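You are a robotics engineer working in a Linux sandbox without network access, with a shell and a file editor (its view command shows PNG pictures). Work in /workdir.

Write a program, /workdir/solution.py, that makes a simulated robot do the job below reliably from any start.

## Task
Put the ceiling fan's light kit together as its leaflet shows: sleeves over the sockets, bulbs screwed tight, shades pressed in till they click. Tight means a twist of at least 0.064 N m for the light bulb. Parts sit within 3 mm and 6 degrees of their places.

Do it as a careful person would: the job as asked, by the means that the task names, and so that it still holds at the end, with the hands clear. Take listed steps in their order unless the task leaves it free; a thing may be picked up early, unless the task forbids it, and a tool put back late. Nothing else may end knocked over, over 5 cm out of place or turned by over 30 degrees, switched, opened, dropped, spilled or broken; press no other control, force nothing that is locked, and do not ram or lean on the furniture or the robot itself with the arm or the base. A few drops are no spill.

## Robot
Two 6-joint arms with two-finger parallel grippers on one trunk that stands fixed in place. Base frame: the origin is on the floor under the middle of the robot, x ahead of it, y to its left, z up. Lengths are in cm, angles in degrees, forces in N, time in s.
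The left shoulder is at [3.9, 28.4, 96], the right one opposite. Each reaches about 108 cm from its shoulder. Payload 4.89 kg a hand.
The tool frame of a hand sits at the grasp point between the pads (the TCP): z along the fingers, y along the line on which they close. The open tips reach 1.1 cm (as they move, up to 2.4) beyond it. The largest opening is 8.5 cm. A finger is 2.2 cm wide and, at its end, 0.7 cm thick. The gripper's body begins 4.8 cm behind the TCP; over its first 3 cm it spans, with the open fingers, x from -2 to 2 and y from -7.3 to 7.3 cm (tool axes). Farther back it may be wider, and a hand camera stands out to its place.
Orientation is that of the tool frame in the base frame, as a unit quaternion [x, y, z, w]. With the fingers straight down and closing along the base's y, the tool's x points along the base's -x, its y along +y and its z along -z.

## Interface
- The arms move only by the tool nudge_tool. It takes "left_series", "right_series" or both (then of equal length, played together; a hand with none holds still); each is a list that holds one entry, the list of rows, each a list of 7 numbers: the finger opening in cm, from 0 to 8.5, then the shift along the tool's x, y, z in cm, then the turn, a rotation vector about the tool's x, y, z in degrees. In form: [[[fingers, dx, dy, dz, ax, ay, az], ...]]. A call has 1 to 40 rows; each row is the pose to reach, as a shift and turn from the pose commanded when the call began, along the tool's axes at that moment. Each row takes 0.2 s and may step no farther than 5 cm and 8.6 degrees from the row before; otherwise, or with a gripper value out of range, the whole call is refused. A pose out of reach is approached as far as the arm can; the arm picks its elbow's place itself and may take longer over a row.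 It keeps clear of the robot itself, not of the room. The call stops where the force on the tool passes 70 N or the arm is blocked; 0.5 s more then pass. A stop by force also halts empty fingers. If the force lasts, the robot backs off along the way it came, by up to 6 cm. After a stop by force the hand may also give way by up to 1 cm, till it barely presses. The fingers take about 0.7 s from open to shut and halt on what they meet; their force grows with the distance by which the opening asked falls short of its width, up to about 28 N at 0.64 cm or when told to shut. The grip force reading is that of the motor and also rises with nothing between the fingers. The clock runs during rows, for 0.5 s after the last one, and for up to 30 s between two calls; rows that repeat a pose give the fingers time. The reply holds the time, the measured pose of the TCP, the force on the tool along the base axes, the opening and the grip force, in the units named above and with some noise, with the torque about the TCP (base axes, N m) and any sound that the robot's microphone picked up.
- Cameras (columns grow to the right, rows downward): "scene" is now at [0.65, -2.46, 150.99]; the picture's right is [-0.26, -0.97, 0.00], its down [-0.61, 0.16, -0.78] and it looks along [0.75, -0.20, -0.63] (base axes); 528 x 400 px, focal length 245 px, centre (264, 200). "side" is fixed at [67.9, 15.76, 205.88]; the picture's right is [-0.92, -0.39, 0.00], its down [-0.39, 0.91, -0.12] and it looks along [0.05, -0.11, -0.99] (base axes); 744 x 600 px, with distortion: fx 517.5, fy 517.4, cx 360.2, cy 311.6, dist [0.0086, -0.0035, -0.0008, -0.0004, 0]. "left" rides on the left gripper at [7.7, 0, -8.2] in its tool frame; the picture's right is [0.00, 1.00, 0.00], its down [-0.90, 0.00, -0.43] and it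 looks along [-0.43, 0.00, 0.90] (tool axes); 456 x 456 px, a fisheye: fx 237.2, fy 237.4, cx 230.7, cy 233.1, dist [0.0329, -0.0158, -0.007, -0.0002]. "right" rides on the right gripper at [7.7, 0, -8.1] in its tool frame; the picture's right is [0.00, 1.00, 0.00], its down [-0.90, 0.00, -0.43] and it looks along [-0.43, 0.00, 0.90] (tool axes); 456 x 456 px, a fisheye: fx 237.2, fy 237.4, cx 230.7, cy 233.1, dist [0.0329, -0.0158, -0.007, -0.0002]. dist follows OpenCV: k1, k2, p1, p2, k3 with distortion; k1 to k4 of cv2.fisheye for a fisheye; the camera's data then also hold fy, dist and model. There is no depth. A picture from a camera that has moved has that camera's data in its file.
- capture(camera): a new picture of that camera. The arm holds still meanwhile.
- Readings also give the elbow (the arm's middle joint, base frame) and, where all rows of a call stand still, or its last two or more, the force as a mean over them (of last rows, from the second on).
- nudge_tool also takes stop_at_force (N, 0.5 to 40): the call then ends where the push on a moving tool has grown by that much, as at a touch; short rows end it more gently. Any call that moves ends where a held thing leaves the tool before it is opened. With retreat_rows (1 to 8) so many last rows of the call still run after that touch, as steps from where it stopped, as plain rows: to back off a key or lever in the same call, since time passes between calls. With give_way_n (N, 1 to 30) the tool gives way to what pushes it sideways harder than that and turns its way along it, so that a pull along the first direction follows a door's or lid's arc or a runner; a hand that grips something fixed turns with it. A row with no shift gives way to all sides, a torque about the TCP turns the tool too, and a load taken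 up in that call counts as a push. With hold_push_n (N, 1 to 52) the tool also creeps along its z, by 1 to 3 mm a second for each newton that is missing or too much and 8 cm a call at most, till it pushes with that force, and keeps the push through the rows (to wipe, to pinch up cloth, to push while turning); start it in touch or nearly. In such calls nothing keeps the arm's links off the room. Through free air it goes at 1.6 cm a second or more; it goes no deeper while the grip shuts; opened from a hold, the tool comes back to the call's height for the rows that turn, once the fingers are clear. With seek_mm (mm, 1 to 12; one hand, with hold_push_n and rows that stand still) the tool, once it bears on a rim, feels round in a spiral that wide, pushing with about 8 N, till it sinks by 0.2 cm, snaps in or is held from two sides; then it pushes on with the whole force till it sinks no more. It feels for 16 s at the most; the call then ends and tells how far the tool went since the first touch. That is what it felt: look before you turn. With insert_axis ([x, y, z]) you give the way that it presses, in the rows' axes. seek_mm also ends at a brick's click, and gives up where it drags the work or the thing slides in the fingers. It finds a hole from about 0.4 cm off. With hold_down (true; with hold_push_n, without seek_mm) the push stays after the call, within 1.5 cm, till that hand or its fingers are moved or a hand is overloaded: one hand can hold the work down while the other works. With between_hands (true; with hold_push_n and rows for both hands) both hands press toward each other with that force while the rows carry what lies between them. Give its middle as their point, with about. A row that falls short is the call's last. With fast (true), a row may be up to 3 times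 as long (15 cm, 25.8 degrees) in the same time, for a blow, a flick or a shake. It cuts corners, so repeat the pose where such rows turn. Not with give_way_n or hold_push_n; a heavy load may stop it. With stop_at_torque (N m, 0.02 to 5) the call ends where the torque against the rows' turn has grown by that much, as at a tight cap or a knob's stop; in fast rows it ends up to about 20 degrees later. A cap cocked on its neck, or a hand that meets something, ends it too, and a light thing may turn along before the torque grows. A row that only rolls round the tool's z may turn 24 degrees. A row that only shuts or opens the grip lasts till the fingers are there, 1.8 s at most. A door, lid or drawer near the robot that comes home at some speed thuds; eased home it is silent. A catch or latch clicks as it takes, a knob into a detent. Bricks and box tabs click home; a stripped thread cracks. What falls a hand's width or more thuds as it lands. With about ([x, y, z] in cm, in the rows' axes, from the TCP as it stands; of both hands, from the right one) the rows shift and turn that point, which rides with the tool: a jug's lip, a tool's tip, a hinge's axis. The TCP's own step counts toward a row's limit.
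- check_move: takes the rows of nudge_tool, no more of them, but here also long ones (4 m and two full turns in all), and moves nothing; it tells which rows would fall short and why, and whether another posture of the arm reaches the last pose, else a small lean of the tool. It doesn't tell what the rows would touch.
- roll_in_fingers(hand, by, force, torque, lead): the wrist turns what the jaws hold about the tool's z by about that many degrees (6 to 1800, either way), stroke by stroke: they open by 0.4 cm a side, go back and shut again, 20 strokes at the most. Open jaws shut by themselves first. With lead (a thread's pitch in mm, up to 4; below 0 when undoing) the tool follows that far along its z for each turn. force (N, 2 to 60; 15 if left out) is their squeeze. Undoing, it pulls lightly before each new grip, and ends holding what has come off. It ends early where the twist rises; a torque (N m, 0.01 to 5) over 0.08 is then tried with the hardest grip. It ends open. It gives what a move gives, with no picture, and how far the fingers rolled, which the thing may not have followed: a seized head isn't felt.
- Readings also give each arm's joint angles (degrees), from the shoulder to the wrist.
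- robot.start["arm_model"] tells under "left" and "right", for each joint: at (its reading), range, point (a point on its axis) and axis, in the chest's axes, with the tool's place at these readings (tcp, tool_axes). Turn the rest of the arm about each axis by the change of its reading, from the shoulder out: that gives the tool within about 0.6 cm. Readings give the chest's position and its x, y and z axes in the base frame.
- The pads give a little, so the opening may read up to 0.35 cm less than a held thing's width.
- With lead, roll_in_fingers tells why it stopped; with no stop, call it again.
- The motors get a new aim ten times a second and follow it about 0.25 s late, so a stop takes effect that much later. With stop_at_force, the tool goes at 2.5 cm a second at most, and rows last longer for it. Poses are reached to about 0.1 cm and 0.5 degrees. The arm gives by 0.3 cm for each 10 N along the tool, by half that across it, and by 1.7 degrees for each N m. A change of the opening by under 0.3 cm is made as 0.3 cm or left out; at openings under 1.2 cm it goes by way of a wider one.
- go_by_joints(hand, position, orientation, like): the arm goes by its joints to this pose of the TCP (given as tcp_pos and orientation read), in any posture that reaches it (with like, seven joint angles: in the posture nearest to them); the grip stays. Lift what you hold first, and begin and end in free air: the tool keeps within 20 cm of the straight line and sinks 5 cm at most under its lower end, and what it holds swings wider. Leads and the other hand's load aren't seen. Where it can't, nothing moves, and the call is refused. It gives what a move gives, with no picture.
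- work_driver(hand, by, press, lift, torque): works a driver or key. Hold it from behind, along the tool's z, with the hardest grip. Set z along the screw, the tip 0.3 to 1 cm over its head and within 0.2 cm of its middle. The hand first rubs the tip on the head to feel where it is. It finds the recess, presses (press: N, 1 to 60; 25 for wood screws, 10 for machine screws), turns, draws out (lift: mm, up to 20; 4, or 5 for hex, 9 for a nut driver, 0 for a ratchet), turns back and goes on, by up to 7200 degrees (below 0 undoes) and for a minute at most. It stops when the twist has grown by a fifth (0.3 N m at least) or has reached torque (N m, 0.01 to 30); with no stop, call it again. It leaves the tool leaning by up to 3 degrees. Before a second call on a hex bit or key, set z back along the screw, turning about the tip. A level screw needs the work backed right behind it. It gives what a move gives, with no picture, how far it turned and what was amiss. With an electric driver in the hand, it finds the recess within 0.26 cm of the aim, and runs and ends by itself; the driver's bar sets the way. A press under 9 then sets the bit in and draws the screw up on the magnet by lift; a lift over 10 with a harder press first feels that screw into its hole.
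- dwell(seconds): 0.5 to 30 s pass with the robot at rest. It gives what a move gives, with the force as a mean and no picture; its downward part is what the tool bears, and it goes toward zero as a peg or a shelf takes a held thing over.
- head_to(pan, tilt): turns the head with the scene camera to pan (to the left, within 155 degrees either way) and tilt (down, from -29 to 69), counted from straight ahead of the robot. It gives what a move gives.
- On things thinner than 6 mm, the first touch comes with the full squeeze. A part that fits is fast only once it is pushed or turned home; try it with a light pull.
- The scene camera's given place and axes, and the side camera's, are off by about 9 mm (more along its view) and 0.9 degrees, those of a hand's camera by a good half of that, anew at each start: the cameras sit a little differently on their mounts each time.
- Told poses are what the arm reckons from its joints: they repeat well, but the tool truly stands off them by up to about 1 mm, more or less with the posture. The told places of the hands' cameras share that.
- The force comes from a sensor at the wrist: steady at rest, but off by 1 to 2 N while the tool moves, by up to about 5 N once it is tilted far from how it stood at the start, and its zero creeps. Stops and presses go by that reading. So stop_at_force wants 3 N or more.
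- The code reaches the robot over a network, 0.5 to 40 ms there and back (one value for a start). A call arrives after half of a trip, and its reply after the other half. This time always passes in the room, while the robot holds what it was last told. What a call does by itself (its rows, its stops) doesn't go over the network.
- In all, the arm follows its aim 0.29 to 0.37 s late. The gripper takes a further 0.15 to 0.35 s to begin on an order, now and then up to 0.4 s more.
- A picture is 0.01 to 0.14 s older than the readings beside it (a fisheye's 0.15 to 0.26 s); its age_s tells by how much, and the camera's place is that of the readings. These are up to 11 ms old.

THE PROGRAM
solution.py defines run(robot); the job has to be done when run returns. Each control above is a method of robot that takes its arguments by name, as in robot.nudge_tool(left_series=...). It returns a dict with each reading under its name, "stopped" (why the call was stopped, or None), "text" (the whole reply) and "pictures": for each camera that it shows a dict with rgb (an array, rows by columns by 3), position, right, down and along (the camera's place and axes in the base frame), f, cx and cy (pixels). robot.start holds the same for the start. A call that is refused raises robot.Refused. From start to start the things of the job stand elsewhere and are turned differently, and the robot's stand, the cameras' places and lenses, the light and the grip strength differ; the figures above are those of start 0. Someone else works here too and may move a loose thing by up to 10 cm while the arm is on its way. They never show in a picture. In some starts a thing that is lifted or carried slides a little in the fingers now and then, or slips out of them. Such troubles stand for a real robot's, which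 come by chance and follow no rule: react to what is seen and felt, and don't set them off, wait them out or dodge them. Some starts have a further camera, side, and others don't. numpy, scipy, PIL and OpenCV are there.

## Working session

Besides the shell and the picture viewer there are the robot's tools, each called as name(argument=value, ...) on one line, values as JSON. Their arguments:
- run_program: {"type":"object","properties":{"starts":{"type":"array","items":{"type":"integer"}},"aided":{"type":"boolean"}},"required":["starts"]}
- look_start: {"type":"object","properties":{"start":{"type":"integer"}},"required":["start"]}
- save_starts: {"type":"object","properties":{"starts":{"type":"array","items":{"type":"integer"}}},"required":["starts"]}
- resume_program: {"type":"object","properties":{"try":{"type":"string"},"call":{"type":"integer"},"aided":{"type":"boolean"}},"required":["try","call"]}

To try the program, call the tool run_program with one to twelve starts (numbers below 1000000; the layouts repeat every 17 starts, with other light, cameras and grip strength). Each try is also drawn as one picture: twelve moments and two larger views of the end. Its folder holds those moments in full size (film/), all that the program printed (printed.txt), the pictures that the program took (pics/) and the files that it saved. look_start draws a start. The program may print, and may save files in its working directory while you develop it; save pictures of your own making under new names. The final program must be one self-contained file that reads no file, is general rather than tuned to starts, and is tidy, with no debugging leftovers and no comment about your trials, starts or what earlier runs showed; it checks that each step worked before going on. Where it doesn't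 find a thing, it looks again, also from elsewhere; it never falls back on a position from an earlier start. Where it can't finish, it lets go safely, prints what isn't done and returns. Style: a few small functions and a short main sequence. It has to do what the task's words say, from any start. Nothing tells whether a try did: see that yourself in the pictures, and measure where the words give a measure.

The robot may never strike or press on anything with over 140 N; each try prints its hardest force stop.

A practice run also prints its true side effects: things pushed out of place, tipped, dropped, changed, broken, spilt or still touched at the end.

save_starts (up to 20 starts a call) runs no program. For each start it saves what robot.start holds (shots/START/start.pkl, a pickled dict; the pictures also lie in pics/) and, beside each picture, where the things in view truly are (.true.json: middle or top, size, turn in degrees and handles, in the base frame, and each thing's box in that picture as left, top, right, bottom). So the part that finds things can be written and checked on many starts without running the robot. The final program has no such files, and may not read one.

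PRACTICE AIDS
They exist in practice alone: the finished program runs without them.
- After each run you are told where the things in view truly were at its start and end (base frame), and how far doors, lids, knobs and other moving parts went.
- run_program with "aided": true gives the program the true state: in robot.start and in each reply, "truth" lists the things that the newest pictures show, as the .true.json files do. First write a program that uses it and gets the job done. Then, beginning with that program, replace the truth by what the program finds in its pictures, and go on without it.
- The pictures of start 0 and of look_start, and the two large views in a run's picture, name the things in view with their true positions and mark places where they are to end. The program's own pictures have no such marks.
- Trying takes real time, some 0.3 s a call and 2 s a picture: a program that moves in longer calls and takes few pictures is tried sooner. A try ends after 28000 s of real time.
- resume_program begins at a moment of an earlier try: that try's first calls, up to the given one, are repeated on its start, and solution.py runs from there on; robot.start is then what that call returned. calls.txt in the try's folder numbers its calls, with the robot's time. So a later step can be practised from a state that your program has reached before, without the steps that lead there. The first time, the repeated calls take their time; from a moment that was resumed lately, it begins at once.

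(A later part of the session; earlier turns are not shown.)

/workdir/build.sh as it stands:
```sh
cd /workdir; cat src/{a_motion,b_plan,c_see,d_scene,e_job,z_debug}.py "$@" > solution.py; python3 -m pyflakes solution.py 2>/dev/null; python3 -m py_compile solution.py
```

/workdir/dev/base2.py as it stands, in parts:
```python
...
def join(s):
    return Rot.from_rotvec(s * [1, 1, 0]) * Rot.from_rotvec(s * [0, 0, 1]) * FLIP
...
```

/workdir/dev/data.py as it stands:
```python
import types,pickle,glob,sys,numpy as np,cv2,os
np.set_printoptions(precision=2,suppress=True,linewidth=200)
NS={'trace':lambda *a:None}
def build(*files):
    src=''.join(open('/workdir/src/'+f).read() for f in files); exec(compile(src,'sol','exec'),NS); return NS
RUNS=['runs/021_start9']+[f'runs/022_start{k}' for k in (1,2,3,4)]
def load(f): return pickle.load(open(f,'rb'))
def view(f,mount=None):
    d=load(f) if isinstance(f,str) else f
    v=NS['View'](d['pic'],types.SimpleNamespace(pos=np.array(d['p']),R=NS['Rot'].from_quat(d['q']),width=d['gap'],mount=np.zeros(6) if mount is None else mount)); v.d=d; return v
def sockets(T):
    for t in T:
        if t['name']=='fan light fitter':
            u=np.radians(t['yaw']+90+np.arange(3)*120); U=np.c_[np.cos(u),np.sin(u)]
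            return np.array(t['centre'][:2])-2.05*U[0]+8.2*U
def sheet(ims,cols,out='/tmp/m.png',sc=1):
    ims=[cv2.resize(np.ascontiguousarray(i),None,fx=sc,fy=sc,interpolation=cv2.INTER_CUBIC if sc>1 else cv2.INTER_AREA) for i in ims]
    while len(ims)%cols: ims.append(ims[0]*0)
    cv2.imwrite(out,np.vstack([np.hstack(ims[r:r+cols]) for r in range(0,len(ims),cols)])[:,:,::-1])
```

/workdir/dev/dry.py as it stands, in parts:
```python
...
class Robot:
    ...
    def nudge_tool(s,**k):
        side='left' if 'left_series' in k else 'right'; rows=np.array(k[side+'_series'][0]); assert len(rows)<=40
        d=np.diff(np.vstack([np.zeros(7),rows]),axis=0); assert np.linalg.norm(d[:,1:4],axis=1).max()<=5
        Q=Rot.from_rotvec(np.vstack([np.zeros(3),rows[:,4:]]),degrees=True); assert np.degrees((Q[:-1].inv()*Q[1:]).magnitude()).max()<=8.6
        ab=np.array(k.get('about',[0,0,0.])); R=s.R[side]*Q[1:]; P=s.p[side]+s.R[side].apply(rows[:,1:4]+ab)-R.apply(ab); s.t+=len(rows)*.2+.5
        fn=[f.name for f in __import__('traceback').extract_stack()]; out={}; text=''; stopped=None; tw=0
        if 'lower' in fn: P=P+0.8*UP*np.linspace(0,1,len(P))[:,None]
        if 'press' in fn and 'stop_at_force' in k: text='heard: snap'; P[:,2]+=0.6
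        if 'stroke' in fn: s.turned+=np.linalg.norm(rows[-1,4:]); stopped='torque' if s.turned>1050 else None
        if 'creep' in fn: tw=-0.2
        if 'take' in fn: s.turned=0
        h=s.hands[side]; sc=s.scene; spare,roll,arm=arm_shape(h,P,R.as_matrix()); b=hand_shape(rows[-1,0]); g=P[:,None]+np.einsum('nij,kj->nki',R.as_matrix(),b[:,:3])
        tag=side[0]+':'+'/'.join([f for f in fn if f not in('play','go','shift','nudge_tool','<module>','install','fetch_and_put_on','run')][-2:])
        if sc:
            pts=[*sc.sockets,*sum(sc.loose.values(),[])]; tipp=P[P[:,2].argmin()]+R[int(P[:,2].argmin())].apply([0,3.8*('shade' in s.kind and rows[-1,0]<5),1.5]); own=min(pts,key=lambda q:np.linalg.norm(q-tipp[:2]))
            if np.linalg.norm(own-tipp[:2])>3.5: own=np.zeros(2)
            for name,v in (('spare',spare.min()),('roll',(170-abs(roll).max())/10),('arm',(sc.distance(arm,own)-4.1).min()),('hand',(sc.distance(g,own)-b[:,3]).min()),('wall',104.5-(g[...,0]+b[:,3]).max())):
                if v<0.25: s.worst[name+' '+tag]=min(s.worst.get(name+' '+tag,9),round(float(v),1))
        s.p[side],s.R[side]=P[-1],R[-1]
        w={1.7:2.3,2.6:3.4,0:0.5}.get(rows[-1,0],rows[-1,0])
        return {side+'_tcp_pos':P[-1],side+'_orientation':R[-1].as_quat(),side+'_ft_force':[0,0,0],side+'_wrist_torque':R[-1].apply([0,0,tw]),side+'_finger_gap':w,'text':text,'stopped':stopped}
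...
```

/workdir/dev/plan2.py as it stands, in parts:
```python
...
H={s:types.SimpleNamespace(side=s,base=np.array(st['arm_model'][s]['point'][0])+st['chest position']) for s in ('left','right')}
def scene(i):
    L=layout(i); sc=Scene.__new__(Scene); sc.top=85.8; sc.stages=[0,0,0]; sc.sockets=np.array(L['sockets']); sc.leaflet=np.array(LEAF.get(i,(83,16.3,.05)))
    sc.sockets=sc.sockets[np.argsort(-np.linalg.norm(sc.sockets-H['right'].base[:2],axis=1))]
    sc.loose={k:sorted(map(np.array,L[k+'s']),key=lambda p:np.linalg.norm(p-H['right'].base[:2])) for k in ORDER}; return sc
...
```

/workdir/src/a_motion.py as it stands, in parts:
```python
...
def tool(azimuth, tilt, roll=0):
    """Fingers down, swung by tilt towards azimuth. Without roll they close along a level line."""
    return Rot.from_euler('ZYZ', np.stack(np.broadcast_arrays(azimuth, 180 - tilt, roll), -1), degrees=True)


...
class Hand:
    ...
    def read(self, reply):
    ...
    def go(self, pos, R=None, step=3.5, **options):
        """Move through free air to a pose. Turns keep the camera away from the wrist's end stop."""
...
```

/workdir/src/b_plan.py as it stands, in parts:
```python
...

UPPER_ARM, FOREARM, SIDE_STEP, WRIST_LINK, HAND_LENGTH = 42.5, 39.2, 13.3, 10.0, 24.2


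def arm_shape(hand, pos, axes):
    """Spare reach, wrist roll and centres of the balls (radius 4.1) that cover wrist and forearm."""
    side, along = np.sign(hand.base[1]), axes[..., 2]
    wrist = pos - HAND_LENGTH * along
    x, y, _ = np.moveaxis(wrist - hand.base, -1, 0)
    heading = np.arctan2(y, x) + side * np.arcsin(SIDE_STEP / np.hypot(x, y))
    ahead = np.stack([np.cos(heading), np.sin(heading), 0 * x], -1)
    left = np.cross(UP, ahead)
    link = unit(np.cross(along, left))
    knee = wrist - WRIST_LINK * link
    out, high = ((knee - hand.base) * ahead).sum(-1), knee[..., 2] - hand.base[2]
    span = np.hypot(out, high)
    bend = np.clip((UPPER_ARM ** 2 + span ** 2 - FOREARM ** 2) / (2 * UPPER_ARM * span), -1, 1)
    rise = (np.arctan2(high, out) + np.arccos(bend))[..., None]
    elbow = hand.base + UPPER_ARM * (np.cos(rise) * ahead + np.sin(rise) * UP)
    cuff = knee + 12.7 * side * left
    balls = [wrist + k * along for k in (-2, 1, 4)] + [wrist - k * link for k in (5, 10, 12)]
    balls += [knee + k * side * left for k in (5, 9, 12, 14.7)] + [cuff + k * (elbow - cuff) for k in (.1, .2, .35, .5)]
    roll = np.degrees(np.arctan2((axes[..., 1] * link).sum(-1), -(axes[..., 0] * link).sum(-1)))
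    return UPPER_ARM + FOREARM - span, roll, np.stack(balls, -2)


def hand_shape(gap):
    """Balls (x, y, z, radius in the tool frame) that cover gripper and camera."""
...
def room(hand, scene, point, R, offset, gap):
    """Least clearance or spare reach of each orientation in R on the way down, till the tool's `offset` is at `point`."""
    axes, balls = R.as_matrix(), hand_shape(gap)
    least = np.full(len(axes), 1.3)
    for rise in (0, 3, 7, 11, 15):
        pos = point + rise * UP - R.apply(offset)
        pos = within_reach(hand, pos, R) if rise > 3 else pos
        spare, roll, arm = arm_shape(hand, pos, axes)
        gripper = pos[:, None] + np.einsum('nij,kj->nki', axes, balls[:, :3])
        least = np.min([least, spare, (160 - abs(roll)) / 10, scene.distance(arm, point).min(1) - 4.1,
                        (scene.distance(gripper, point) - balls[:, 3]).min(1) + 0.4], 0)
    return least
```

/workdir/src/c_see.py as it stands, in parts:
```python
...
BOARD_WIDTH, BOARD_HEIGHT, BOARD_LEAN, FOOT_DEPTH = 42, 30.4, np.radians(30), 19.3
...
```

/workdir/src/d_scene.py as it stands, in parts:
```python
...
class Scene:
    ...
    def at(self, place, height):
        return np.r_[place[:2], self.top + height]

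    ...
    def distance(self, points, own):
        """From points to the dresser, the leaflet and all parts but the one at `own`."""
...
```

```bash
cd /workdir && cat > /tmp/t.py <<'E'
import sys; sys.path.insert(0,'dev')
from plan2 import *
sc=scene(0); sc.loose['sleeve']=sc.loose['sleeve'][2:]; p=sc.loose['sleeve'][0]; print(p)
rad=np.array([4.1]*8+[6.6,6.3]+[6.6]*4)
for side in ('left','right'):
  h=H[side]; print(side)
  AZ=np.arange(-30,60,5.); print('      ',' '.join(f'{a:6.0f}' for a in AZ))
  for tilt in np.arange(20,75,2.5):
    R=tool(AZ,tilt); pos=sc.at(p,2.8)-R.apply([0,0,1.9]); b=hand_shape(4.0)
    sp,roll,arm=arm_shape(h,pos,R.as_matrix()); g=pos[:,None]+np.einsum('nij,kj->nki',R.as_matrix(),b[:,:3])
    da=sc.distance(arm,p)-rad; dg=(sc.distance(g,p)-b[:,3]).min(1)+.4
    T=np.array([sp,da[:,:6].min(1),da[:,6:].min(1),dg]); print(f'{tilt:5.1f} ',' '.join(f'{v:5.1f}{"swcg"[k]}' for v,k in zip(T.min(0),T.argmin(0))))
E
python3 /tmp/t.py; python3 - <<'E'
import sys; sys.path.insert(0,'/workdir/dev')
import os; os.chdir('/workdir')
from plan2 import *
for i in range(17):
    sc=scene(i); print(i, np.round(sc.loose['sleeve']).tolist(), sc.leaflet)
E
```

```text
[100.6  15. ]
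left
          -30    -25    -20    -15    -10     -5      0      5     10     15     20     25     30     35     40     45     50     55
 20.0   -3.0c  -2.9c  -2.8c  -2.7c  -2.7c  -2.8c  -2.8c  -2.9c  -3.0c  -3.2c  -3.4c  -3.6c  -3.9c  -4.2c  -4.5c  -4.8c  -5.2c  -5.6c
 22.5   -2.7c  -2.8w  -3.1w  -3.3w  -2.9w  -2.4c  -2.5c  -2.6c  -2.7c  -2.9c  -3.1c  -3.3c  -3.6c  -3.9c  -4.3c  -4.7c  -5.1c  -5.5c
 25.0   -3.0w  -3.4w  -3.7w  -4.0w  -3.2w  -2.3w  -2.2c  -2.3c  -2.4c  -2.6c  -2.9c  -3.1c  -3.4c  -3.8c  -4.1c  -4.5c  -5.0c  -5.5c
 27.5   -3.5w  -3.9w  -4.1w  -4.0w  -3.3w  -2.3w  -1.9c  -2.0c  -2.2c  -2.4c  -2.7c  -2.9c  -3.3c  -3.6c  -4.0c  -4.5c  -4.9c  -5.4c
 30.0   -4.0w  -4.1w  -3.8w  -3.5w  -3.1w  -2.2w  -1.7c  -1.8c  -2.0c  -2.2c  -2.5c  -2.8c  -3.2c  -3.5c  -3.9c  -4.4c  -4.9c  -5.4c
 32.5   -4.1w  -3.7w  -3.3w  -3.0w  -3.0w  -2.2w  -1.6c  -1.7c  -1.9c  -2.1c  -2.4c  -2.7c  -3.1c  -3.5c  -3.9c  -4.4c  -4.9c  -5.5c
 35.0   -3.8w  -3.3w  -3.1w  -3.4w  -3.4w  -2.4w  -1.5c  -1.6c  -1.8c  -2.1c  -2.4c  -2.7c  -3.1c  -3.5c  -3.9c  -4.4c  -5.0c  -5.5c
 37.5   -3.5w  -3.0w  -3.4w  -3.8w  -3.7w  -2.6w  -1.4c  -1.6c  -1.8c  -2.1c  -2.4c  -2.7c  -3.1c  -3.5c  -4.0c  -4.5c  -5.1c  -5.6c
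 40.0   -3.2w  -3.3w  -3.7w  -4.1w  -3.9w  -2.6w  -1.4c  -1.6c  -1.8c  -2.1c  -2.4c  -2.8c  -3.2c  -3.6c  -4.1c  -4.6c  -5.2c  -5.8c
 42.5   -3.0w  -3.6w  -4.0w  -4.1w  -3.9w  -2.7w  -1.5c  -1.7c  -1.9c  -2.2c  -2.6c  -2.9c  -3.3c  -3.8c  -4.3c  -4.8c  -5.3c  -5.9c
 45.0   -3.2w  -3.8w  -4.1w  -4.0w  -3.7w  -2.7w  -1.6c  -1.8c  -2.1c  -2.4c  -2.7c  -3.1c  -3.5c  -4.0c  -4.5c  -5.0c  -5.6c  -5.5c
 47.5   -3.4w  -4.0w  -4.1w  -3.8w  -3.5w  -2.6w  -1.8c  -2.0c  -2.3c  -2.6c  -2.9c  -3.4c  -3.8c  -4.3c  -4.7c  -5.3c  -5.6c  -4.8c
 50.0   -3.5w  -4.1w  -4.0w  -3.6w  -3.3w  -2.6w  -2.0c  -2.2c  -2.5c  -2.8c  -3.2c  -3.7c  -4.1c  -4.6c  -5.1c  -5.6c  -5.2c  -4.3c
 52.5   -3.6w  -4.1w  -3.9w  -3.5w  -3.2w  -2.5w  -2.3c  -2.5c  -2.8c  -3.2c  -3.6c  -4.0c  -4.5c  -5.0c  -5.4c  -5.6c  -4.6c  -3.7c
 55.0   -3.6w  -4.1w  -3.8w  -3.4w  -3.1w  -2.5w  -2.6c  -2.9c  -3.2c  -3.5c  -4.0c  -4.4c  -4.9c  -5.4c  -5.9c  -5.2c  -4.1c  -3.1c
 57.5   -3.6w  -4.1w  -3.8w  -3.4w  -3.0w  -2.8c  -3.0c  -3.2c  -3.6c  -4.0c  -4.4c  -4.9c  -5.4c  -5.9c  -5.9c  -4.7c  -3.5c  -2.4c
 60.0   -3.8c  -4.1w  -3.8w  -3.3w  -3.1c  -3.2c  -3.4c  -3.7c  -4.0c  -4.4c  -4.9c  -5.4c  -5.9c  -6.3c  -5.4c  -4.1c  -2.9c  -1.8c
 62.5   -4.3c  -4.1w  -3.8w  -3.6c  -3.6c  -3.7c  -3.9c  -4.2c  -4.5c  -5.0c  -5.5c  -6.0c  -6.3c  -5.9c  -4.7c  -3.4c  -2.5w  -1.7s
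 65.0   -4.9c  -4.5c  -4.3c  -4.1c  -4.1c  -4.2c  -4.4c  -4.7c  -5.1c  -5.6c  -6.1c  -6.3c  -5.8c  -5.2c  -3.9c  -3.2w  -3.0c  -2.0c
 67.5   -5.5c  -5.1c  -4.9c  -4.7c  -4.6c  -4.8c  -5.0c  -5.3c  -5.7c  -6.2c  -6.4c  -6.6c  -5.0c  -4.3c  -3.6c  -3.5c  -3.8c  -2.7c
 70.0   -6.2c  -5.8c  -5.5c  -5.3c  -5.3c  -5.4c  -5.6c  -5.9c  -6.3c  -6.5c  -6.5c  -5.9c  -4.8c  -4.6c  -4.1w  -3.8c  -4.0c  -3.3c
 72.5   -6.6c  -6.5c  -6.1c  -5.9c  -5.9c  -6.0c  -6.3c  -6.4c  -6.6c  -6.3c  -5.8c  -5.1c  -5.5c  -4.7c  -4.3c  -4.1c  -4.0c  -3.2g
right
          -30    -25    -20    -15    -10     -5      0      5     10     15     20     25     30     35     40     45     50     55
 20.0  -15.3s -14.6s -14.0s -13.4s -12.8s -12.3s -11.9s -11.5s -11.2s -10.9s -10.8s -10.6s -10.6s -10.6s -10.7s -10.8s -11.0s -11.3s
 22.5  -14.8s -14.0s -13.3s -12.7s -12.1s -11.5s -11.0s -10.6s -10.3s -10.0s  -9.8s  -9.6s  -9.6s  -9.6s  -9.6s  -9.8s -10.0s -10.4s
 25.0  -14.3s -13.5s -12.7s -12.0s -11.3s -10.7s -10.2s  -9.7s  -9.3s  -9.0s  -8.8s  -8.6s  -8.6s  -8.6s  -8.7s  -8.8s  -9.1s  -9.4s
 27.5  -13.9s -13.0s -12.1s -11.3s -10.6s -10.0s  -9.4s  -8.9s  -8.5s  -8.1s  -7.9s  -7.7s  -7.6s  -7.6s  -7.7s  -7.9s  -8.2s  -8.5s
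 30.0  -13.4s -12.5s -11.6s -10.7s -10.0s  -9.3s  -8.6s  -8.1s  -7.6s  -7.3s  -7.0s  -6.8s  -6.7s  -6.7s  -6.8s  -7.0s  -7.3s  -7.7s
 32.5  -13.0s -12.0s -11.0s -10.1s  -9.3s  -8.6s  -7.9s  -7.3s  -6.9s  -6.5s  -6.2s  -6.0s  -5.8s  -5.9s  -6.0s  -6.2s  -6.5s  -6.9s
 35.0  -12.6s -11.6s -10.5s  -9.6s  -8.7s  -8.0s  -7.3s  -6.6s  -6.1s  -5.7s  -5.4s  -5.1s  -5.0s  -5.0s  -5.1s  -5.4s  -5.7s  -6.1s
 37.5  -12.3s -11.2s -10.1s  -9.1s  -8.2s  -7.4s  -6.6s  -6.0s  -5.4s  -5.0s  -4.6s  -4.4s  -4.3s  -4.3s  -4.4s  -4.6s  -4.9s  -5.4s
 40.0  -12.0s -10.8s  -9.7s  -8.7s  -7.7s  -6.8s  -6.1s  -5.4s  -4.8s  -4.3s  -3.9s  -3.7s  -3.6s  -3.6s  -3.7s  -3.9s  -4.3s  -4.7s
 42.5  -11.7s -10.4s  -9.3s  -8.2s  -7.3s  -6.4s  -5.5s  -4.8s  -4.2s  -3.7s  -3.3s  -3.1s  -2.9s  -2.9s  -3.0s  -3.3s  -3.6s  -4.1s
 45.0  -11.4s -10.2s  -9.0s  -7.9s  -6.9s  -5.9s  -5.1s  -4.3s  -3.7s  -3.2s  -2.8s  -2.5s  -2.3s  -2.3s  -2.4s  -2.7s  -3.1s  -3.6s
 47.5  -11.2s  -9.9s  -8.7s  -7.6s  -6.5s  -5.6s  -4.7s  -3.9s  -3.2s  -2.7s  -2.2s  -2.0s  -1.8s  -1.8s  -1.9s  -2.2s  -2.6s  -3.1s
 50.0  -11.0s  -9.7s  -8.5s  -7.3s  -6.3s  -5.3s  -4.3s  -3.5s  -2.8s  -2.3s  -2.2c  -2.4c  -2.3c  -1.8c  -1.4s  -1.7s  -2.1s  -2.7s
 52.5  -10.9s  -9.6s  -8.3s  -7.2s  -6.1s  -5.0s  -4.1s  -3.2s  -2.5s  -2.5c  -3.3c  -3.5c  -3.4c  -2.7c  -2.3c  -2.9c  -2.9c  -2.6c
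 55.0  -10.8s  -9.5s  -8.2s  -7.1s  -5.9s  -4.8s  -4.4c  -3.5c  -2.4c  -3.3c  -4.4c  -4.6c  -4.5c  -3.5c  -3.3c  -4.1c  -4.1c  -3.7c
 57.5  -10.8s  -9.5s  -8.2s  -7.0s  -5.8s  -5.5c  -5.5c  -4.2c  -3.0c  -3.8c  -5.3c  -5.7c  -5.4c  -4.0c  -4.1c  -5.2c  -5.3c  -4.8c
 60.0  -10.8s  -9.5s  -8.3s  -7.0s  -5.8s  -6.2c  -6.1c  -4.9c  -3.2c  -4.2c  -5.7c  -6.6c  -5.8c  -4.4c  -4.8c  -6.1c  -6.5c  -5.5c
 62.5  -11.0s  -9.7s  -8.4s  -7.1s  -6.1c  -6.6c  -6.6c  -5.4c  -3.8c  -5.3c  -5.6c  -6.6c  -5.6c  -5.3c  -6.0c  -6.3c  -6.6c  -5.6c
 65.0  -11.2s  -9.9s  -8.6s  -7.3s  -6.2c  -6.6c  -6.6c  -5.5c  -3.9c  -5.8c  -6.6c  -6.6c  -6.6c  -5.9c  -6.6c  -6.6c  -6.6c  -6.6c
 67.5  -11.5s -10.2s  -8.9s  -7.6s  -6.3s  -6.5c  -6.6c  -5.7c  -4.6c  -5.7c  -6.6c  -6.6c  -6.6c  -5.8c  -6.6c  -6.6c  -6.6c  -6.6c
 70.0  -11.9s -10.6s  -9.3s  -7.9s  -6.6s  -6.3c  -6.6c  -6.4c  -5.3c  -5.6c  -6.6c  -6.6c  -6.6c  -5.7c  -6.6c  -6.6c  -6.6c  -6.6c
 72.5  -12.4s -11.1s  -9.7s  -8.3s  -7.0s  -6.6c  -6.6c  -6.6c  -5.4c  -5.6c  -6.6c  -6.6c  -6.6c  -5.7c  -6.6c  -6.6c  -6.6c  -6.6c
0 [[70.0, 10.0], [71.0, 16.0], [101.0, 15.0]] [75.24 17.6   0.01]
1 [[70.0, 12.0], [82.0, 13.0], [92.0, 13.0]] [83.3  17.06  0.07]
2 [[75.0, 7.0], [83.0, 7.0], [89.0, 10.0]] [84.06 16.47  0.04]
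3 [[69.0, 16.0], [82.0, 15.0], [91.0, 13.0]] [85.6  16.67  0.  ]
4 [[71.0, 14.0], [80.0, 13.0], [98.0, 1.0]] [82.43 16.07  0.09]
5 [[73.0, 12.0], [83.0, 11.0], [89.0, 9.0]] [83.64 16.07  0.11]
6 [[76.0, 6.0], [81.0, 9.0], [78.0, 16.0]] [82.53 16.7   0.02]
7 [[70.0, 16.0], [78.0, 15.0], [87.0, 13.0]] [84.07 16.76 -0.03]
8 [[72.0, 14.0], [80.0, 13.0], [95.0, 3.0]] [77.17 16.    0.  ]
9 [[70.0, 11.0], [78.0, 11.0], [99.0, 2.0]] [71.5  18.3  -0.12]
10 [[73.0, 17.0], [82.0, 14.0], [100.0, 1.0]] [76.46 18.3  -0.08]
11 [[74.0, 15.0], [80.0, 18.0], [94.0, 8.0]] [83.8  16.2   0.02]
12 [[70.0, 13.0], [74.0, 16.0], [93.0, 13.0]] [83.   16.7   0.07]
13 [[70.0, 15.0], [79.0, 12.0], [97.0, 5.0]] [83.   16.3   0.05]
14 [[76.0, 14.0], [80.0, 13.0], [95.0, 12.0]] [83.   16.3   0.05]
15 [[75.0, 8.0], [76.0, 16.0], [87.0, 8.0]] [83.   16.3   0.05]
16 [[73.0, 16.0], [80.0, 14.0], [87.0, 11.0]] [83.   16.3   0.05]
```

```bash
cd /workdir && cat > /tmp/x.py <<'E'


def run(robot):
    left, right = Hand(robot, 'left'), Hand(robot, 'right')
    n = np.array([-np.cos(BOARD_LEAN), 0, np.sin(BOARD_LEAN)]); up = np.array([np.sin(BOARD_LEAN), 0, np.cos(BOARD_LEAN)])
    def leaf():
        T = [t for t in robot.capture(camera='scene')['truth'] if 'leaflet' in t['name']]
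        return T[0]['centre'][0] if T else None
    robot.head_to(pan=25, tilt=32)
    left.gap = 0
    left.go(np.array([92, 8, 118.]), tool(10, 37.5))
    R = tool(0, 45)
    for s in (20, 8):
        p = np.array([75.25, 38.7, 85.8]) + s * up
        x0 = leaf()
        left.go(np.array([70, 38.7, 120.]), R)
        for d in (6, 3, 2.5, 2, 1.5, 1, 0.5, 0, -0.5):
            left.go(p + d * n - R.apply([-0, 0, 2.4]), R, step=1)
            x = leaf(); print(s, d, x, left.force)
            if x is not None and x > x0 + 0.05: break
        left.go(p + 6 * n - R.apply([0, 0, 2.4]), R, step=1)
        break
E
bash build.sh /tmp/x.py
```

```text
(no output)
```

resume_program(try="025_start17", call=73, aided=true)

```text
start 17: the program ran to its end; ended at 177 s after 21 calls; force stops 0; side effects: none; picture: runs/028_start17/film.png
truly, at the start (base frame, cm): fan light fitter middle [81.9, -18.0, 89.6], turned -102.0 degrees; socket sleeve middle [71.0, 16.3, 87.5], turned -15.0 degrees; socket sleeve middle [69.5, 10.3, 87.5], turned -11.0 degrees; socket sleeve middle [100.6, 15.0, 87.5], turned -28.0 degrees; light bulb middle [71.6, 3.9, 90.5], turned -9.0 degrees; bell shade middle [74.9, -38.2, 90.2], turned 5.0 degrees; light bulb middle [78.0, 2.9, 90.5], turned -9.0 degrees; bell shade middle [94.4, -37.1, 90.2], turned -7.0 degrees; light bulb middle [84.4, 1.8, 90.5], turned -9.0 degrees; bell shade middle [74.6, -53.0, 90.2], turned -26.0 degrees; light kit leaflet middle [84.9, 38.7, 99.1], turned -90.0 degrees; bulb holder middle [78.0, 2.9, 86.9], turned -99.0 degrees
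truly, at the end (base frame, cm): fan light fitter middle [81.9, -18.0, 89.6], turned -102.0 degrees; socket sleeve middle [77.4, -9.9, 91.5], turned -14.0 degrees; socket sleeve middle [88.0, -19.3, 91.5], turned 56.0 degrees; socket sleeve middle [100.6, 15.0, 87.5], turned -28.0 degrees; light bulb middle [71.6, 3.9, 90.5], turned -9.0 degrees; bell shade middle [74.9, -38.2, 90.2], turned 5.0 degrees; light bulb middle [78.0, 2.9, 90.5], turned -9.0 degrees; bell shade middle [94.4, -37.1, 90.2], turned -7.0 degrees; light bulb middle [84.4, 1.8, 90.5], turned -9.0 degrees; bell shade middle [74.6, -53.0, 90.2], turned -26.0 degrees; light kit leaflet middle [85.5, 38.8, 99.1], turned -90.0 degrees; hall chest first left drawer middle [79.9, 39.0, 72.1], slid to 0.0 (shut 0.0, open 30.0); bulb holder middle [78.0, 2.9, 86.9], turned -99.0 degrees
truly, parts that move: hall chest first centre drawer slides from 0 (shut) to 300 (open) mm: 0 at the start, 0 to 0 on the way, 0 at the end; hall chest first left drawer slides from 0 (shut) to 300 (open) mm: 0 at the start, 0 to 0 on the way, 0 at the end
20 6 84.9 [-0.8 -1.6  1.2]
20 3 84.9 [-1.1 -1.7  0.7]
20 2.5 84.9 [-1.1 -1.8  0.7]
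20 2 84.9 [-1.  -1.9  0.8]
20 1.5 84.9 [-1.4 -1.6  0.9]
20 1 84.9 [-1.2 -1.5  1.2]
20 0.5 84.9 [-1.4 -1.8  1.1]
20 0 85.5 [-3.4 -1.3  3.9]
```

```bash
cd /workdir && python3 - <<'E'
import re
s=open('src/b_plan.py').read()
s=s.replace('''UPPER_ARM, FOREARM, SIDE_STEP, WRIST_LINK, HAND_LENGTH = 42.5, 39.2, 13.3, 10.0, 24.2
''','''UPPER_ARM, FOREARM, SIDE_STEP, WRIST_LINK, HAND_LENGTH = 42.5, 39.2, 13.3, 10.0, 24.2
ARM_RADII = np.repeat([4.3, 6.3], [8, 6])
''')
s=s.replace("centres of the balls (radius 4.1) that cover","centres of the balls (ARM_RADII) that cover")
s=s.replace("scene.distance(arm, point).min(1) - 4.1,","(scene.distance(arm, point) - ARM_RADII).min(1),")
open('src/b_plan.py','w').write(s)
s=open('dev/dry.py').read()
s=s.replace("(sc.distance(arm,own)-4.1)","(sc.distance(arm,own)-ARM_RADII)")
open('dev/dry.py','w').write(s)
E
python3 dev/dry.py 2>&1 | cut -c1-420
```

```text
0 713s cpu 8 1.3@0 1.3@0 -1.9@50 ('hand over', np.float64(-1.499024525561758), np.float64(37.5), array([94.8,  8.8]), np.float64(1.2999999999999998)) 1.3@0 [0:75,120] 1.3@0 [0:75,120] 1.3@5 [0:75,120] 1.3@33 1.3@33 1.3@33 {'hand l:take/hover': -0.9, 'arm l:hand_over/take': -1.5, 'hand l:hand_over/take': -0.8, 'arm l:take/grip': -1.5, 'arm l:set_down/hover': -0.1, 'hand l:set_down/hover': -0.9}
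1 664s cpu 4 1.3@5 1.3@15 0.6@35 1.3@5 [5:72,110] 1.3@5 [0:75,120] 1.3@15 [0:75,120] 1.3@33 1.3@33 1.3@33 {'hand r:take': 0.2, 'hand r:take/grip': 0.2}
2 674s cpu 4 1.3@10 1.3@10 1.3@20 1.3@10 [10:65,102] 1.3@0 [0:75,120] 1.3@0 [0:75,120] 1.3@33 1.3@33 1.3@33 {}
3 671s cpu 4 1.3@10 1.3@15 1.3@35 1.3@15 [20:78,115] 1.3@0 [0:75,120] 1.3@10 [0:75,120] 1.3@33 1.3@33 1.3@33 {}
4 659s cpu 4 1.3@0 1.3@10 1.3@30 1.3@5 [0:75,120] 1.3@0 [0:75,120] 1.3@15 [0:75,120] 1.3@33 1.3@33 1.3@33 {}
5 666s cpu 4 1.3@5 1.3@15 1.3@20 1.3@10 [10:70,110] 1.3@0 [0:75,120] 1.3@5 [0:75,120] 1.3@33 1.3@33 1.3@33 {}
6 658s cpu 4 1.3@0 1.3@5 1.3@10 1.3@5 [0:75,120] 1.3@0 [0:75,120] 1.3@5 [0:75,120] 1.3@33 1.3@33 1.3@33 {}
7 664s cpu 4 1.3@15 1.3@10 0.7@20 1.3@15 [20:72,108] 1.3@10 [0:75,120] 1.3@25 [0:75,120] 1.3@33 1.3@33 1.3@33 {}
8 660s cpu 4 1.3@0 1.3@10 1.3@25 1.3@0 [0:75,120] 1.3@0 [0:75,120] 1.3@15 [0:75,120] 1.3@33 1.3@33 1.3@33 {}
9 667s cpu 4 1.3@15 1.3@5 1.3@35 1.3@20 [25:70,108] 1.3@0 [0:75,120] 1.3@5 [0:75,120] 1.3@33 1.3@33 1.3@33 {}
10 661s cpu 4 1.3@5 1.3@15 1.3@35 1.3@10 [10:76,120] 1.3@0 [0:75,120] 1.3@10 [0:75,120] 1.3@33 1.3@33 1.3@33 {}
11 676s cpu 4 1.3@20 1.3@15 1.0@30 1.3@20 [30:70,105] 1.3@0 [0:75,120] 1.3@15 [0:75,120] 1.3@33 1.3@33 1.3@33 {}
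12 661s cpu 4 1.3@0 1.3@5 0.7@35 1.3@0 [0:75,120] 1.3@0 [0:75,120] 1.3@10 [0:75,120] 1.3@33 1.3@33 1.3@33 {}
13 685s cpu 4 1.3@15 1.3@10 1.3@35 1.3@20 [25:65,102] 1.3@10 [15:82,120] 1.3@5 [0:75,120] 1.3@33 1.3@33 1.3@33 {}
14 661s cpu 4 1.3@5 1.3@10 0.8@40 1.3@5 [5:79,120] 1.3@5 [0:75,120] 1.3@20 [0:75,120] 1.3@33 1.3@33 1.3@33 {}
15 670s cpu 4 1.3@10 1.3@5 1.3@15 1.3@15 [20:72,115] 1.3@0 [0:75,120] 1.3@10 [0:75,120] 1.3@33 1.3@33 1.3@33 {}
16 683s cpu 4 1.3@10 1.3@10 1.1@25 1.3@10 [15:75,120] 1.3@5 [5:80,112] 1.3@20 [0:75,120] 1.3@33 1.3@33 1.3@33 {}
```

```bash
cd /workdir && grep -v "^   " runs/025_start4/log.txt | grep -B22 -m2 "TIGHT" | cut -c1-150
```

```text
138 t321 r screw_bulb/grip/shift [89.69 -18.94 97.00] zyz [ -9 175  -9] F [ 0.  -0.1  0.3] tw 0.01 w 4.97 
139 t324 r install/screw_bulb/shift [89.70 -19.05 96.96] zyz [ 66 175  -9] F [-0.5  0.1 -0.1] tw 0.02 w 4.97 
140 t326 r screw_bulb/grip/shift [89.70 -19.05 96.98] zyz [ 66 175  -9] F [-0.4  0.3  0.1] tw 0.02 w 3.44 
141 t336 r screw_bulb/stroke/shift [89.65 -18.93 96.93] zyz [ -9 175  -9] F [-0.2 -0.3  0.2] tw -0.05 w 3.44 
142 t337 r screw_bulb/grip/shift [89.65 -18.93 96.93] zyz [ -9 175  -9] F [ 0.2 -0.2  0.3] tw 0.00 w 4.97 
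143 t340 r install/screw_bulb/shift [89.74 -19.02 96.94] zyz [ 66 175  -9] F [-0.1  0.1 -0.3] tw 0.01 w 4.97 
144 t342 r screw_bulb/grip/shift [89.73 -19.01 96.95] zyz [ 66 175  -9] F [ 0.  -0.3  0.1] tw 0.00 w 3.44 
145 t344 r screw_bulb/stroke/shift [89.72 -19.01 96.95] zyz [ 62 175  -9] F [0.3 0.7 0.2] tw 0.09 w 3.44  the torque grew by the amount asked; the com
146 t345 r screw_bulb/creep/shift [89.72 -19.01 96.95] zyz [ 61 175  -9] F [-0.3  0.4  0.8] tw -0.09 w 3.44 
147 t346 r screw_bulb/creep/shift [89.72 -19.01 96.94] zyz [ 59 175  -9] F [-0.4  0.4  0. ] tw -0.09 w 3.44 
148 t347 r screw_bulb/creep/shift [89.72 -19.01 96.94] zyz [ 58 175  -8] F [-0.7  0.1  0.4] tw -0.09 w 3.44 
149 t348 r screw_bulb/creep/shift [89.72 -19.01 96.94] zyz [ 56 175  -9] F [-0.1 -0.3 -0.1] tw -0.09 w 3.44 
150 t350 r screw_bulb/creep/shift [89.72 -19.01 96.94] zyz [ 55 175  -8] F [0.3 0.  0. ] tw -0.11 w 3.44 
151 t351 r screw_bulb/creep/shift [89.72 -19.01 96.94] zyz [ 53 175  -9] F [0.1 0.1 0.2] tw -0.10 w 3.44 
152 t352 r screw_bulb/creep/shift [89.71 -19.01 96.94] zyz [ 52 175  -8] F [0.3 0.3 0.2] tw -0.11 w 3.44 
153 t353 r screw_bulb/creep/shift [89.71 -19.01 96.94] zyz [ 50 175  -9] F [0.5 0.3 0.1] tw -0.10 w 3.44 
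154 t354 r screw_bulb/creep/shift [89.71 -19.01 96.94] zyz [ 48 175  -9] F [ 0.1 -0.5  0.1] tw -0.11 w 3.44 
155 t355 r screw_bulb/creep/shift [89.71 -19.01 96.94] zyz [ 48 175  -9] F [ 0.3 -0.4 -0.1] tw -0.47 w 3.44 
156 t357 r screw_bulb/grip/shift [89.70 -19.01 96.94] zyz [ 47 175  -9] F [-0.3  0.2  0.5] tw 0.01 w 4.97 
157 t358 r install/screw_bulb/shift [89.74 -19.02 96.95] zyz [ 65 175  -9] F [-0.2  0.2  0. ] tw 0.01 w 4.97 
158 t360 r screw_bulb/grip/shift [89.73 -19.01 96.97] zyz [ 65 175  -9] F [-0.3  0.1  0.2] tw 0.01 w 3.44 
159 t362 r screw_bulb/creep/shift [89.71 -19.05 96.97] zyz [ 64 175  -9] F [-0.3 -1.6  0.3] tw -0.45 w 3.44 
>> TIGHT 1083.07 0.46
--
215 t528 r screw_bulb/grip/shift [79.18 -9.82 97.00] zyz [-58 179 -58] F [-0.3  0.  -0.2] tw 0.01 w 5.04 
216 t531 r install/screw_bulb/shift [79.26 -9.96 96.99] zyz [ 11 179 -64] F [0.1 0.4 0.2] tw 0.01 w 5.04 
217 t533 r screw_bulb/grip/shift [79.26 -9.95 97.01] zyz [ 11 179 -64] F [0.3 0.3 0.6] tw 0.01 w 3.44 
218 t542 r screw_bulb/stroke/shift [79.22 -9.81 96.94] zyz [-54 179 -55] F [0.2 3.2 0.3] tw -0.06 w 3.44 
219 t544 r screw_bulb/grip/shift [79.20 -9.90 96.96] zyz [-55 179 -54] F [0.  0.2 0.3] tw -0.00 w 4.97 
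220 t547 r install/screw_bulb/shift [79.25 -9.92 96.95] zyz [ 17 179 -58] F [ 0.2 -0.1  0. ] tw 0.00 w 4.97 
221 t548 r screw_bulb/grip/shift [79.26 -9.95 96.97] zyz [ 23 179 -51] F [0.4 0.4 2.7] tw 0.01 w 3.44 
222 t550 r screw_bulb/stroke/shift [79.26 -9.95 96.97] zyz [ 15 179 -56] F [0.5 0.8 1.3] tw 0.10 w 3.44  the torque grew by the amount asked; the comm
223 t551 r screw_bulb/creep/shift [79.26 -9.94 96.97] zyz [ 17 179 -54] F [ 0.5  0.  -0.1] tw -0.08 w 3.44 
224 t552 r screw_bulb/creep/shift [79.25 -9.94 96.97] zyz [ 14 179 -55] F [-0.4  0.1  0.2] tw -0.08 w 3.44 
225 t553 r screw_bulb/creep/shift [79.25 -9.94 96.97] zyz [ 13 179 -54] F [-0.1  0.5  0.3] tw -0.10 w 3.44 
226 t554 r screw_bulb/creep/shift [79.25 -9.94 96.97] zyz [ 12 179 -53] F [-0.4  0.1  0.4] tw -0.10 w 3.44 
227 t555 r screw_bulb/creep/shift [79.25 -9.94 96.97] zyz [ 12 179 -53] F [-0.2  0.5 -0.1] tw -0.11 w 3.44 
228 t556 r screw_bulb/creep/shift [79.24 -9.94 96.96] zyz [ 11 179 -52] F [-0.2  0.6  0. ] tw -0.12 w 3.44 
229 t558 r screw_bulb/creep/shift [79.24 -9.93 96.96] zyz [ 10 179 -51] F [-0.2  1.   0.3] tw -0.10 w 3.44 
230 t559 r screw_bulb/creep/shift [79.24 -9.93 96.96] zyz [  9 179 -51] F [0.3 0.7 0.3] tw -0.10 w 3.44 
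231 t560 r screw_bulb/creep/shift [79.24 -9.93 96.96] zyz [  3 179 -56] F [-0.4  0.4  0. ] tw -0.11 w 3.44 
232 t561 r screw_bulb/creep/shift [79.24 -9.93 96.96] zyz [  2 179 -55] F [ 0.5  0.1 -0.3] tw -0.39 w 3.44 
233 t563 r screw_bulb/grip/shift [79.24 -9.93 96.96] zyz [  2 179 -55] F [0.7 0.2 0.3] tw 0.01 w 4.97 
234 t564 r install/screw_bulb/shift [79.24 -9.92 96.97] zyz [ 23 179 -51] F [0.7 0.7 0.4] tw 0.01 w 4.97 
235 t566 r screw_bulb/grip/shift [79.27 -9.93 97.00] zyz [ 23 179 -51] F [0.4 0.7 0.4] tw 0.02 w 3.44 
236 t567 r screw_bulb/creep/shift [79.31 -9.93 97.00] zyz [ 16 179 -57] F [1.6 0.6 0.7] tw -0.50 w 3.44 
>> TIGHT 1081.85 0.52
```

```bash
cd /workdir && grep -n "TIGHT\|pressed" runs/025_start*/log.txt; sed -n '/^416 /,/^442 /p' runs/025_start17/log.txt | cut -c1-170
```

```text
runs/025_start17/log.txt:332:>> TIGHT 1082.22 0.53
runs/025_start17/log.txt:481:>> TIGHT 1078.99 0.53
runs/025_start17/log.txt:628:>> TIGHT 1077.70 0.51
runs/025_start17/log.txt:692:>> pressed True 0.88 0
runs/025_start17/log.txt:750:>> pressed False -7.73 0
runs/025_start17/log.txt:777:>> pressed False -8.85 -0.12
runs/025_start17/log.txt:802:>> pressed False -7.62 -0.24
runs/025_start17/log.txt:825:>> pressed False 0.12 -0.36
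runs/025_start17/log.txt:877:>> pressed True 1.37 0
runs/025_start17/log.txt:937:>> pressed True -2.39 0
runs/025_start4/log.txt:296:>> TIGHT 1083.07 0.46
runs/025_start4/log.txt:447:>> TIGHT 1081.85 0.52
runs/025_start4/log.txt:592:>> TIGHT 1079.52 0.51
runs/025_start4/log.txt:672:>> pressed False -8.22 0
runs/025_start4/log.txt:702:>> pressed False -7.25 -0.12
runs/025_start4/log.txt:725:>> pressed False -0.97 -0.24
runs/025_start4/log.txt:750:>> pressed False -0.29 -0.26
runs/025_start4/log.txt:802:>> pressed True -0.60 0
runs/025_start4/log.txt:895:>> pressed True 2.13 0
runs/025_start4/log.txt:959:>> pressed True -4.43 0
416 t924 r click_shade/press/shift [77.86 -10.55 99.52] zyz [ 10 159  -5] F [ 4.  -7.5 23.7] tw -0.46 w 8.7 
       t bulb [77.3, -10.2, 96.0] 0  shade [77.2, -10.1, 94.2] 0
>> pressed False -8.85 -0.12
417 t926 r install/click_shade/shift [77.70 -10.29 100.63] zyz [ 16 160   0] F [-0.2  0.2 -0.8] tw 0.01 w 8.51 
       t bulb [77.3, -10.2, 96.0] 0  shade [77.2, -10.1, 94.2] 0
418 t928 r click_shade/hover/go [77.71 -10.29 106.78] zyz [ 16 160   0] F [ 0.2  0.2 -0.6] tw -0.01 w 8.51 
419 t929 r click_shade/hover/go [77.83 -10.23 106.76] zyz [ 16 160   0] F [-0.3 -0.4 -0.6] tw -0.01 w 8.51 
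420 picture 420_install_click_shade
>> on socket 3 [-0.13 0.14] 0.87
421 t931 r install/click_shade/go [77.72 -10.18 100.81] zyz [ 14 160  -1] F [ 0.2 -0.2 -0.5] tw -0.01 w 8.51 
       t bulb [77.3, -10.2, 96.0] 0  shade [77.2, -10.1, 94.2] 0
422 t932 r click_shade/press/shift [77.72 -10.18 100.82] zyz [ 14 160  -1] F [ 0.2 -0.1 -0.5] tw -0.02 w 8.51 
       t bulb [77.3, -10.2, 96.0] 0  shade [77.2, -10.1, 94.2] 0
423 t935 r click_shade/press/shift [77.76 -10.21 99.87] zyz [ 14 160  -1] F [ 0.  -0.3  0.7] tw -0.00 w 8.51  the force on the tool changed by as much as was asked; the c
       t bulb [77.3, -10.2, 96.0] 0  shade [77.2, -10.1, 94.2] 0
424 t936 r click_shade/press/shift [77.74 -10.19 99.85] zyz [ 14 160  -1] F [ 0.9 -0.7  3.5] tw -0.08 w 8.51 
       t bulb [77.3, -10.2, 96.0] 0  shade [77.2, -10.1, 94.2] 0
425 t937 r click_shade/press/shift [77.76 -10.28 99.78] zyz [ 13 160  -2] F [ 0.3 -1.3  7.6] tw -0.13 w 8.55 
       t bulb [77.3, -10.2, 96.0] 0  shade [77.2, -10.1, 94.2] 0
426 t938 r click_shade/press/shift [77.76 -10.26 99.75] zyz [ 12 160  -3] F [ 1.  -1.7  9.7] tw -0.19 w 8.55 
       t bulb [77.3, -10.2, 96.0] 0  shade [77.2, -10.1, 94.2] 0
427 t939 r click_shade/press/shift [77.78 -10.33 99.68] zyz [ 11 159  -4] F [ 1.3 -4.4 14.2] tw -0.28 w 8.58 
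       t bulb [77.3, -10.2, 96.0] 0  shade [77.2, -10.1, 94.2] 0
428 t940 r click_shade/press/shift [77.83 -10.39 99.61] zyz [ 11 159  -4] F [ 1.7 -6.  16.1] tw -0.36 w 8.66 
       t bulb [77.3, -10.2, 96.0] 0  shade [77.2, -10.1, 94.2] 0
429 t942 r click_shade/press/shift [77.86 -10.44 99.56] zyz [ 10 159  -5] F [ 2.1 -6.8 19.4] tw -0.37 w 8.66 
       t bulb [77.3, -10.2, 96.0] 0  shade [77.2, -10.1, 94.2] 0
>> pressed False -7.62 -0.24
430 t944 r install/click_shade/shift [77.72 -10.24 100.91] zyz [ 14 160  -1] F [ 0.5 -0.7 -0.7] tw 0.01 w 8.51 
       t bulb [77.3, -10.2, 96.0] 0  shade [77.2, -10.1, 94.2] 0
431 t945 r click_shade/hover/go [77.72 -10.20 106.72] zyz [ 14 160  -1] F [ 0.3  0.  -0.7] tw 0.01 w 8.51 
432 t946 r click_shade/hover/go [77.81 -10.24 106.72] zyz [ 14 160  -1] F [-0.1 -0.2 -0.5] tw 0.02 w 8.51 
433 picture 433_install_click_shade
>> on socket 3 [-0.12 0.14] 0.86
434 t948 r install/click_shade/go [77.80 -10.33 100.91] zyz [ 15 160   0] F [ 0.2 -0.1  0.5] tw -0.01 w 8.51 
       t bulb [77.3, -10.2, 96.0] 0  shade [77.2, -10.1, 94.2] 0
435 t950 r click_shade/press/shift [77.80 -10.33 100.91] zyz [ 15 160   0] F [0.  0.1 0.6] tw -0.01 w 8.51 
       t bulb [77.3, -10.2, 96.0] 0  shade [77.2, -10.1, 94.2] 0
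436 t952 r click_shade/press/shift [77.82 -10.35 99.70] zyz [ 14 160  -1] F [ 0.7 -0.5  0.9] tw -0.02 w 8.51  the force on the tool changed by as much as was asked; the c
       t bulb [77.3, -10.2, 96.0] 0  shade [77.2, -10.0, 94.2] 0
437 t954 r click_shade/press/shift [77.82 -10.42 99.61] zyz [ 14 160  -1] F [ 0.5 -0.7  3.3] tw -0.07 w 8.51 
       t bulb [77.3, -10.2, 96.0] 0  shade [77.2, -10.0, 94.2] 0
438 t955 r click_shade/press/shift [77.89 -10.47 99.36] zyz [ 13 160  -1] F [ 0.6 -2.7  3. ] tw -0.08 w 8.51 
       t bulb [77.3, -10.2, 96.0] 0  shade [77.3, -10.0, 94.2] 0
439 t956 r click_shade/press/shift [77.84 -10.33 98.94] zyz [ 14 160   0] F [ 0.2 -0.7  0.3] tw -0.01 w 8.51 
       t bulb [77.3, -10.2, 96.0] 0  shade [77.3, -9.8, 94.5] 4
440 t957 r click_shade/press/shift [77.81 -10.35 98.72] zyz [ 14 160   0] F [-0.1 -0.6  0.1] tw 0.01 w 8.51 
       t bulb [77.3, -10.2, 96.0] 0  shade [77.2, -9.8, 94.6] 5
441 t958 r click_shade/press/shift [77.82 -10.37 98.48] zyz [ 15 160   0] F [-0.1  0.2  0.9] tw 0.01 w 8.51 
       t bulb [77.3, -10.2, 96.0] 0  shade [77.2, -9.6, 94.6] 6
>> pressed False 0.12 -0.36
442 t960 r install/click_shade/shift [77.80 -10.38 100.95] zyz [ 14 160   0] F [ 0.3 -0.2 -0.6] tw -0.00 w 8.51 
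```

```bash
cd /workdir && ls old dev; grep -l "pull\|unlatch" runs/0*/solution.py | head; for r in 014 015 016 017 018; do echo == $r; tail -5 runs/${r}_start0/printed.txt | cut -c1-200; done; sed -n '/def run/,$p' runs/018_start0/solution.py | head -70
```

```text
dev:
base.py
base2.py
data.py
dry.py
geo.py
lay.py
mont.py
o1.py
o2.py
o3.py
o4.py
o5.py
o6.py
plan.py
plan2.py
replay.py
slides.py
t1.py
t10.py
t11.py
t12.py
t13.py
t14.py
t15.py
t16.py
t2.py
t3.py
t4.py
t5.py
t6.py
t7.py
t8.py
t9.py
x0.npy

old:
c_truth.py
d_job.py
runs/014_start0/solution.py
runs/015_start0/solution.py
runs/016_start0/solution.py
runs/017_start0/solution.py
runs/018_start0/solution.py
== 014
[72.46 -9.66 98.51] [  0.6  -2.2 -10.7] [0.28, -0.24, 0.17] 0.6 []  [([77.1, -9.6, 94.3], 11.0, 0)]
[72.52 -9.64 98.62] [  1.7  -2.6 -11.3] [0.36, -0.05, 0.18] 0.6 []  [([77.1, -9.6, 94.4], 11.0, 1)]
[72.47 -9.6  98.8 ] [ -0.2  -1.2 -11.4] [0.43, -0.08, 0.13] 0.6 []  [([77.0, -9.5, 94.6], 11.0, 1)]
[72.46 -9.6  98.89] [  0.8  -1.6 -11.9] [0.42, 0.05, 0.09] 0.6 []  [([77.0, -9.5, 94.7], 11.0, 2)]
[72.38 -9.56 99.37] [-1.  -0.9 -3.3] [0.12, -0.17, 0.08] 0.6 ['pop']  [([77.0, -9.5, 95.2], 11.0, 1)]
== 015
pinch
[72.37 -9.62 98.4 ] [ 1.5 -0.9  0. ] [0.11, -0.46, 0.05] 0.6 []  [([77.1, -9.6, 94.2], 11.0, 0)]
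[72.37 -9.62 98.4 ] [ 2.9 -1.4 -3.1] [0.16, -0.5, 0.07] 0.6 []  [([77.1, -9.6, 94.2], 11.0, 0)]
[72.36 -9.62 98.4 ] [ 3.  -1.1 -4.6] [0.13, -0.46, 0.07] 0.6 []  [([77.1, -9.6, 94.2], 11.0, 0)]
[72.43 -9.65 98.49] [  0.7  -2.8 -10.4] [0.3, -0.36, 0.13] 0.6 []  [([77.1, -9.6, 94.3], 11.0, 0)]
== 016
[72.49 -9.59 98.5 ] [ 2.6 -0.8 -3.2] [0.12, -0.43, 0.09] 0.6 []  [([77.2, -9.6, 94.4], 12.0, 1)]
[72.47 -9.61 98.64] [ 2.2 -0.8 -3.9] [0.09, -0.37, 0.07] 0.6 []  [([77.1, -9.6, 94.5], 12.0, 0)]
[72.4  -9.57 98.78] [ 0.1 -1.2 -3.4] [0.13, -0.25, 0.08] 0.6 []  [([77.1, -9.6, 94.6], 12.0, 0)]
[72.39 -9.59 98.98] [ 0.3 -1.2 -3.7] [0.13, -0.19, 0.08] 0.6 []  [([77.1, -9.6, 94.8], 12.0, 0)]
[72.38 -9.57 99.11] [ 0.9 -1.9 -3.8] [0.11, -0.33, 0.07] 0.6 []  [([77.0, -9.6, 95.0], 11.0, 0)]
== 017
pinch
[72.64 -9.52 98.36] [ 1.9 -0.3  0.5] [0.04, -0.23, 0.08] 0.6 []  [([77.3, -9.5, 94.2], 11.0, 0)]
[72.64 -9.52 98.36] [ 3.  -1.2 -3. ] [0.13, -0.3, 0.14] 0.6 []  [([77.3, -9.5, 94.2], 11.0, 0)]
[72.63 -9.52 98.36] [ 2.7 -1.4 -4.6] [0.16, -0.32, 0.17] 0.6 []  [([77.3, -9.5, 94.2], 11.0, 0)]
[72.63 -9.58 98.46] [ 0.7 -1.7 -9.9] [0.18, -0.18, 0.13] 0.6 []  [([77.3, -9.5, 94.3], 11.0, 0)]
== 018
r t 5.0 p [ 48.   -13.99 111.94] F [-4.5  0.6  0. ] T [0.09, -0.2, -0.63] gap 8.52 0.1 J [-12.2, -6.2, 0.0, 117.0, 72.9, 19.0, -129.7]  
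def run(robot):
    L, R = Hand(robot, 'left'), Hand(robot, 'right')
    L.go([48, 14, 108], down(0))
    R.go([48, -14, 112], down(90, 75)); R.log('r')
    def shot(n):
        pic = robot.capture(camera='right')['pictures']['right']
        pickle.dump(dict(pic=pic, p=L.mp, q=L.mR.as_quat(), J=L.r['left_joint angles'], gap=L.gap), open(n + '.pkl', 'wb'))
    shot('a0'); L.go(gap=4, hold=2); shot('a1')
    L.go(R=down(90)); shot('a2'); L.go(gap=8.5, hold=2); shot('a3'); L.go(gap=0, hold=4); shot('a4')
    L.go([48, 22, 100], down(0), gap=4); shot('a5')
    L.go([48, 22, 100], down(-90), gap=4); shot('a6')
```

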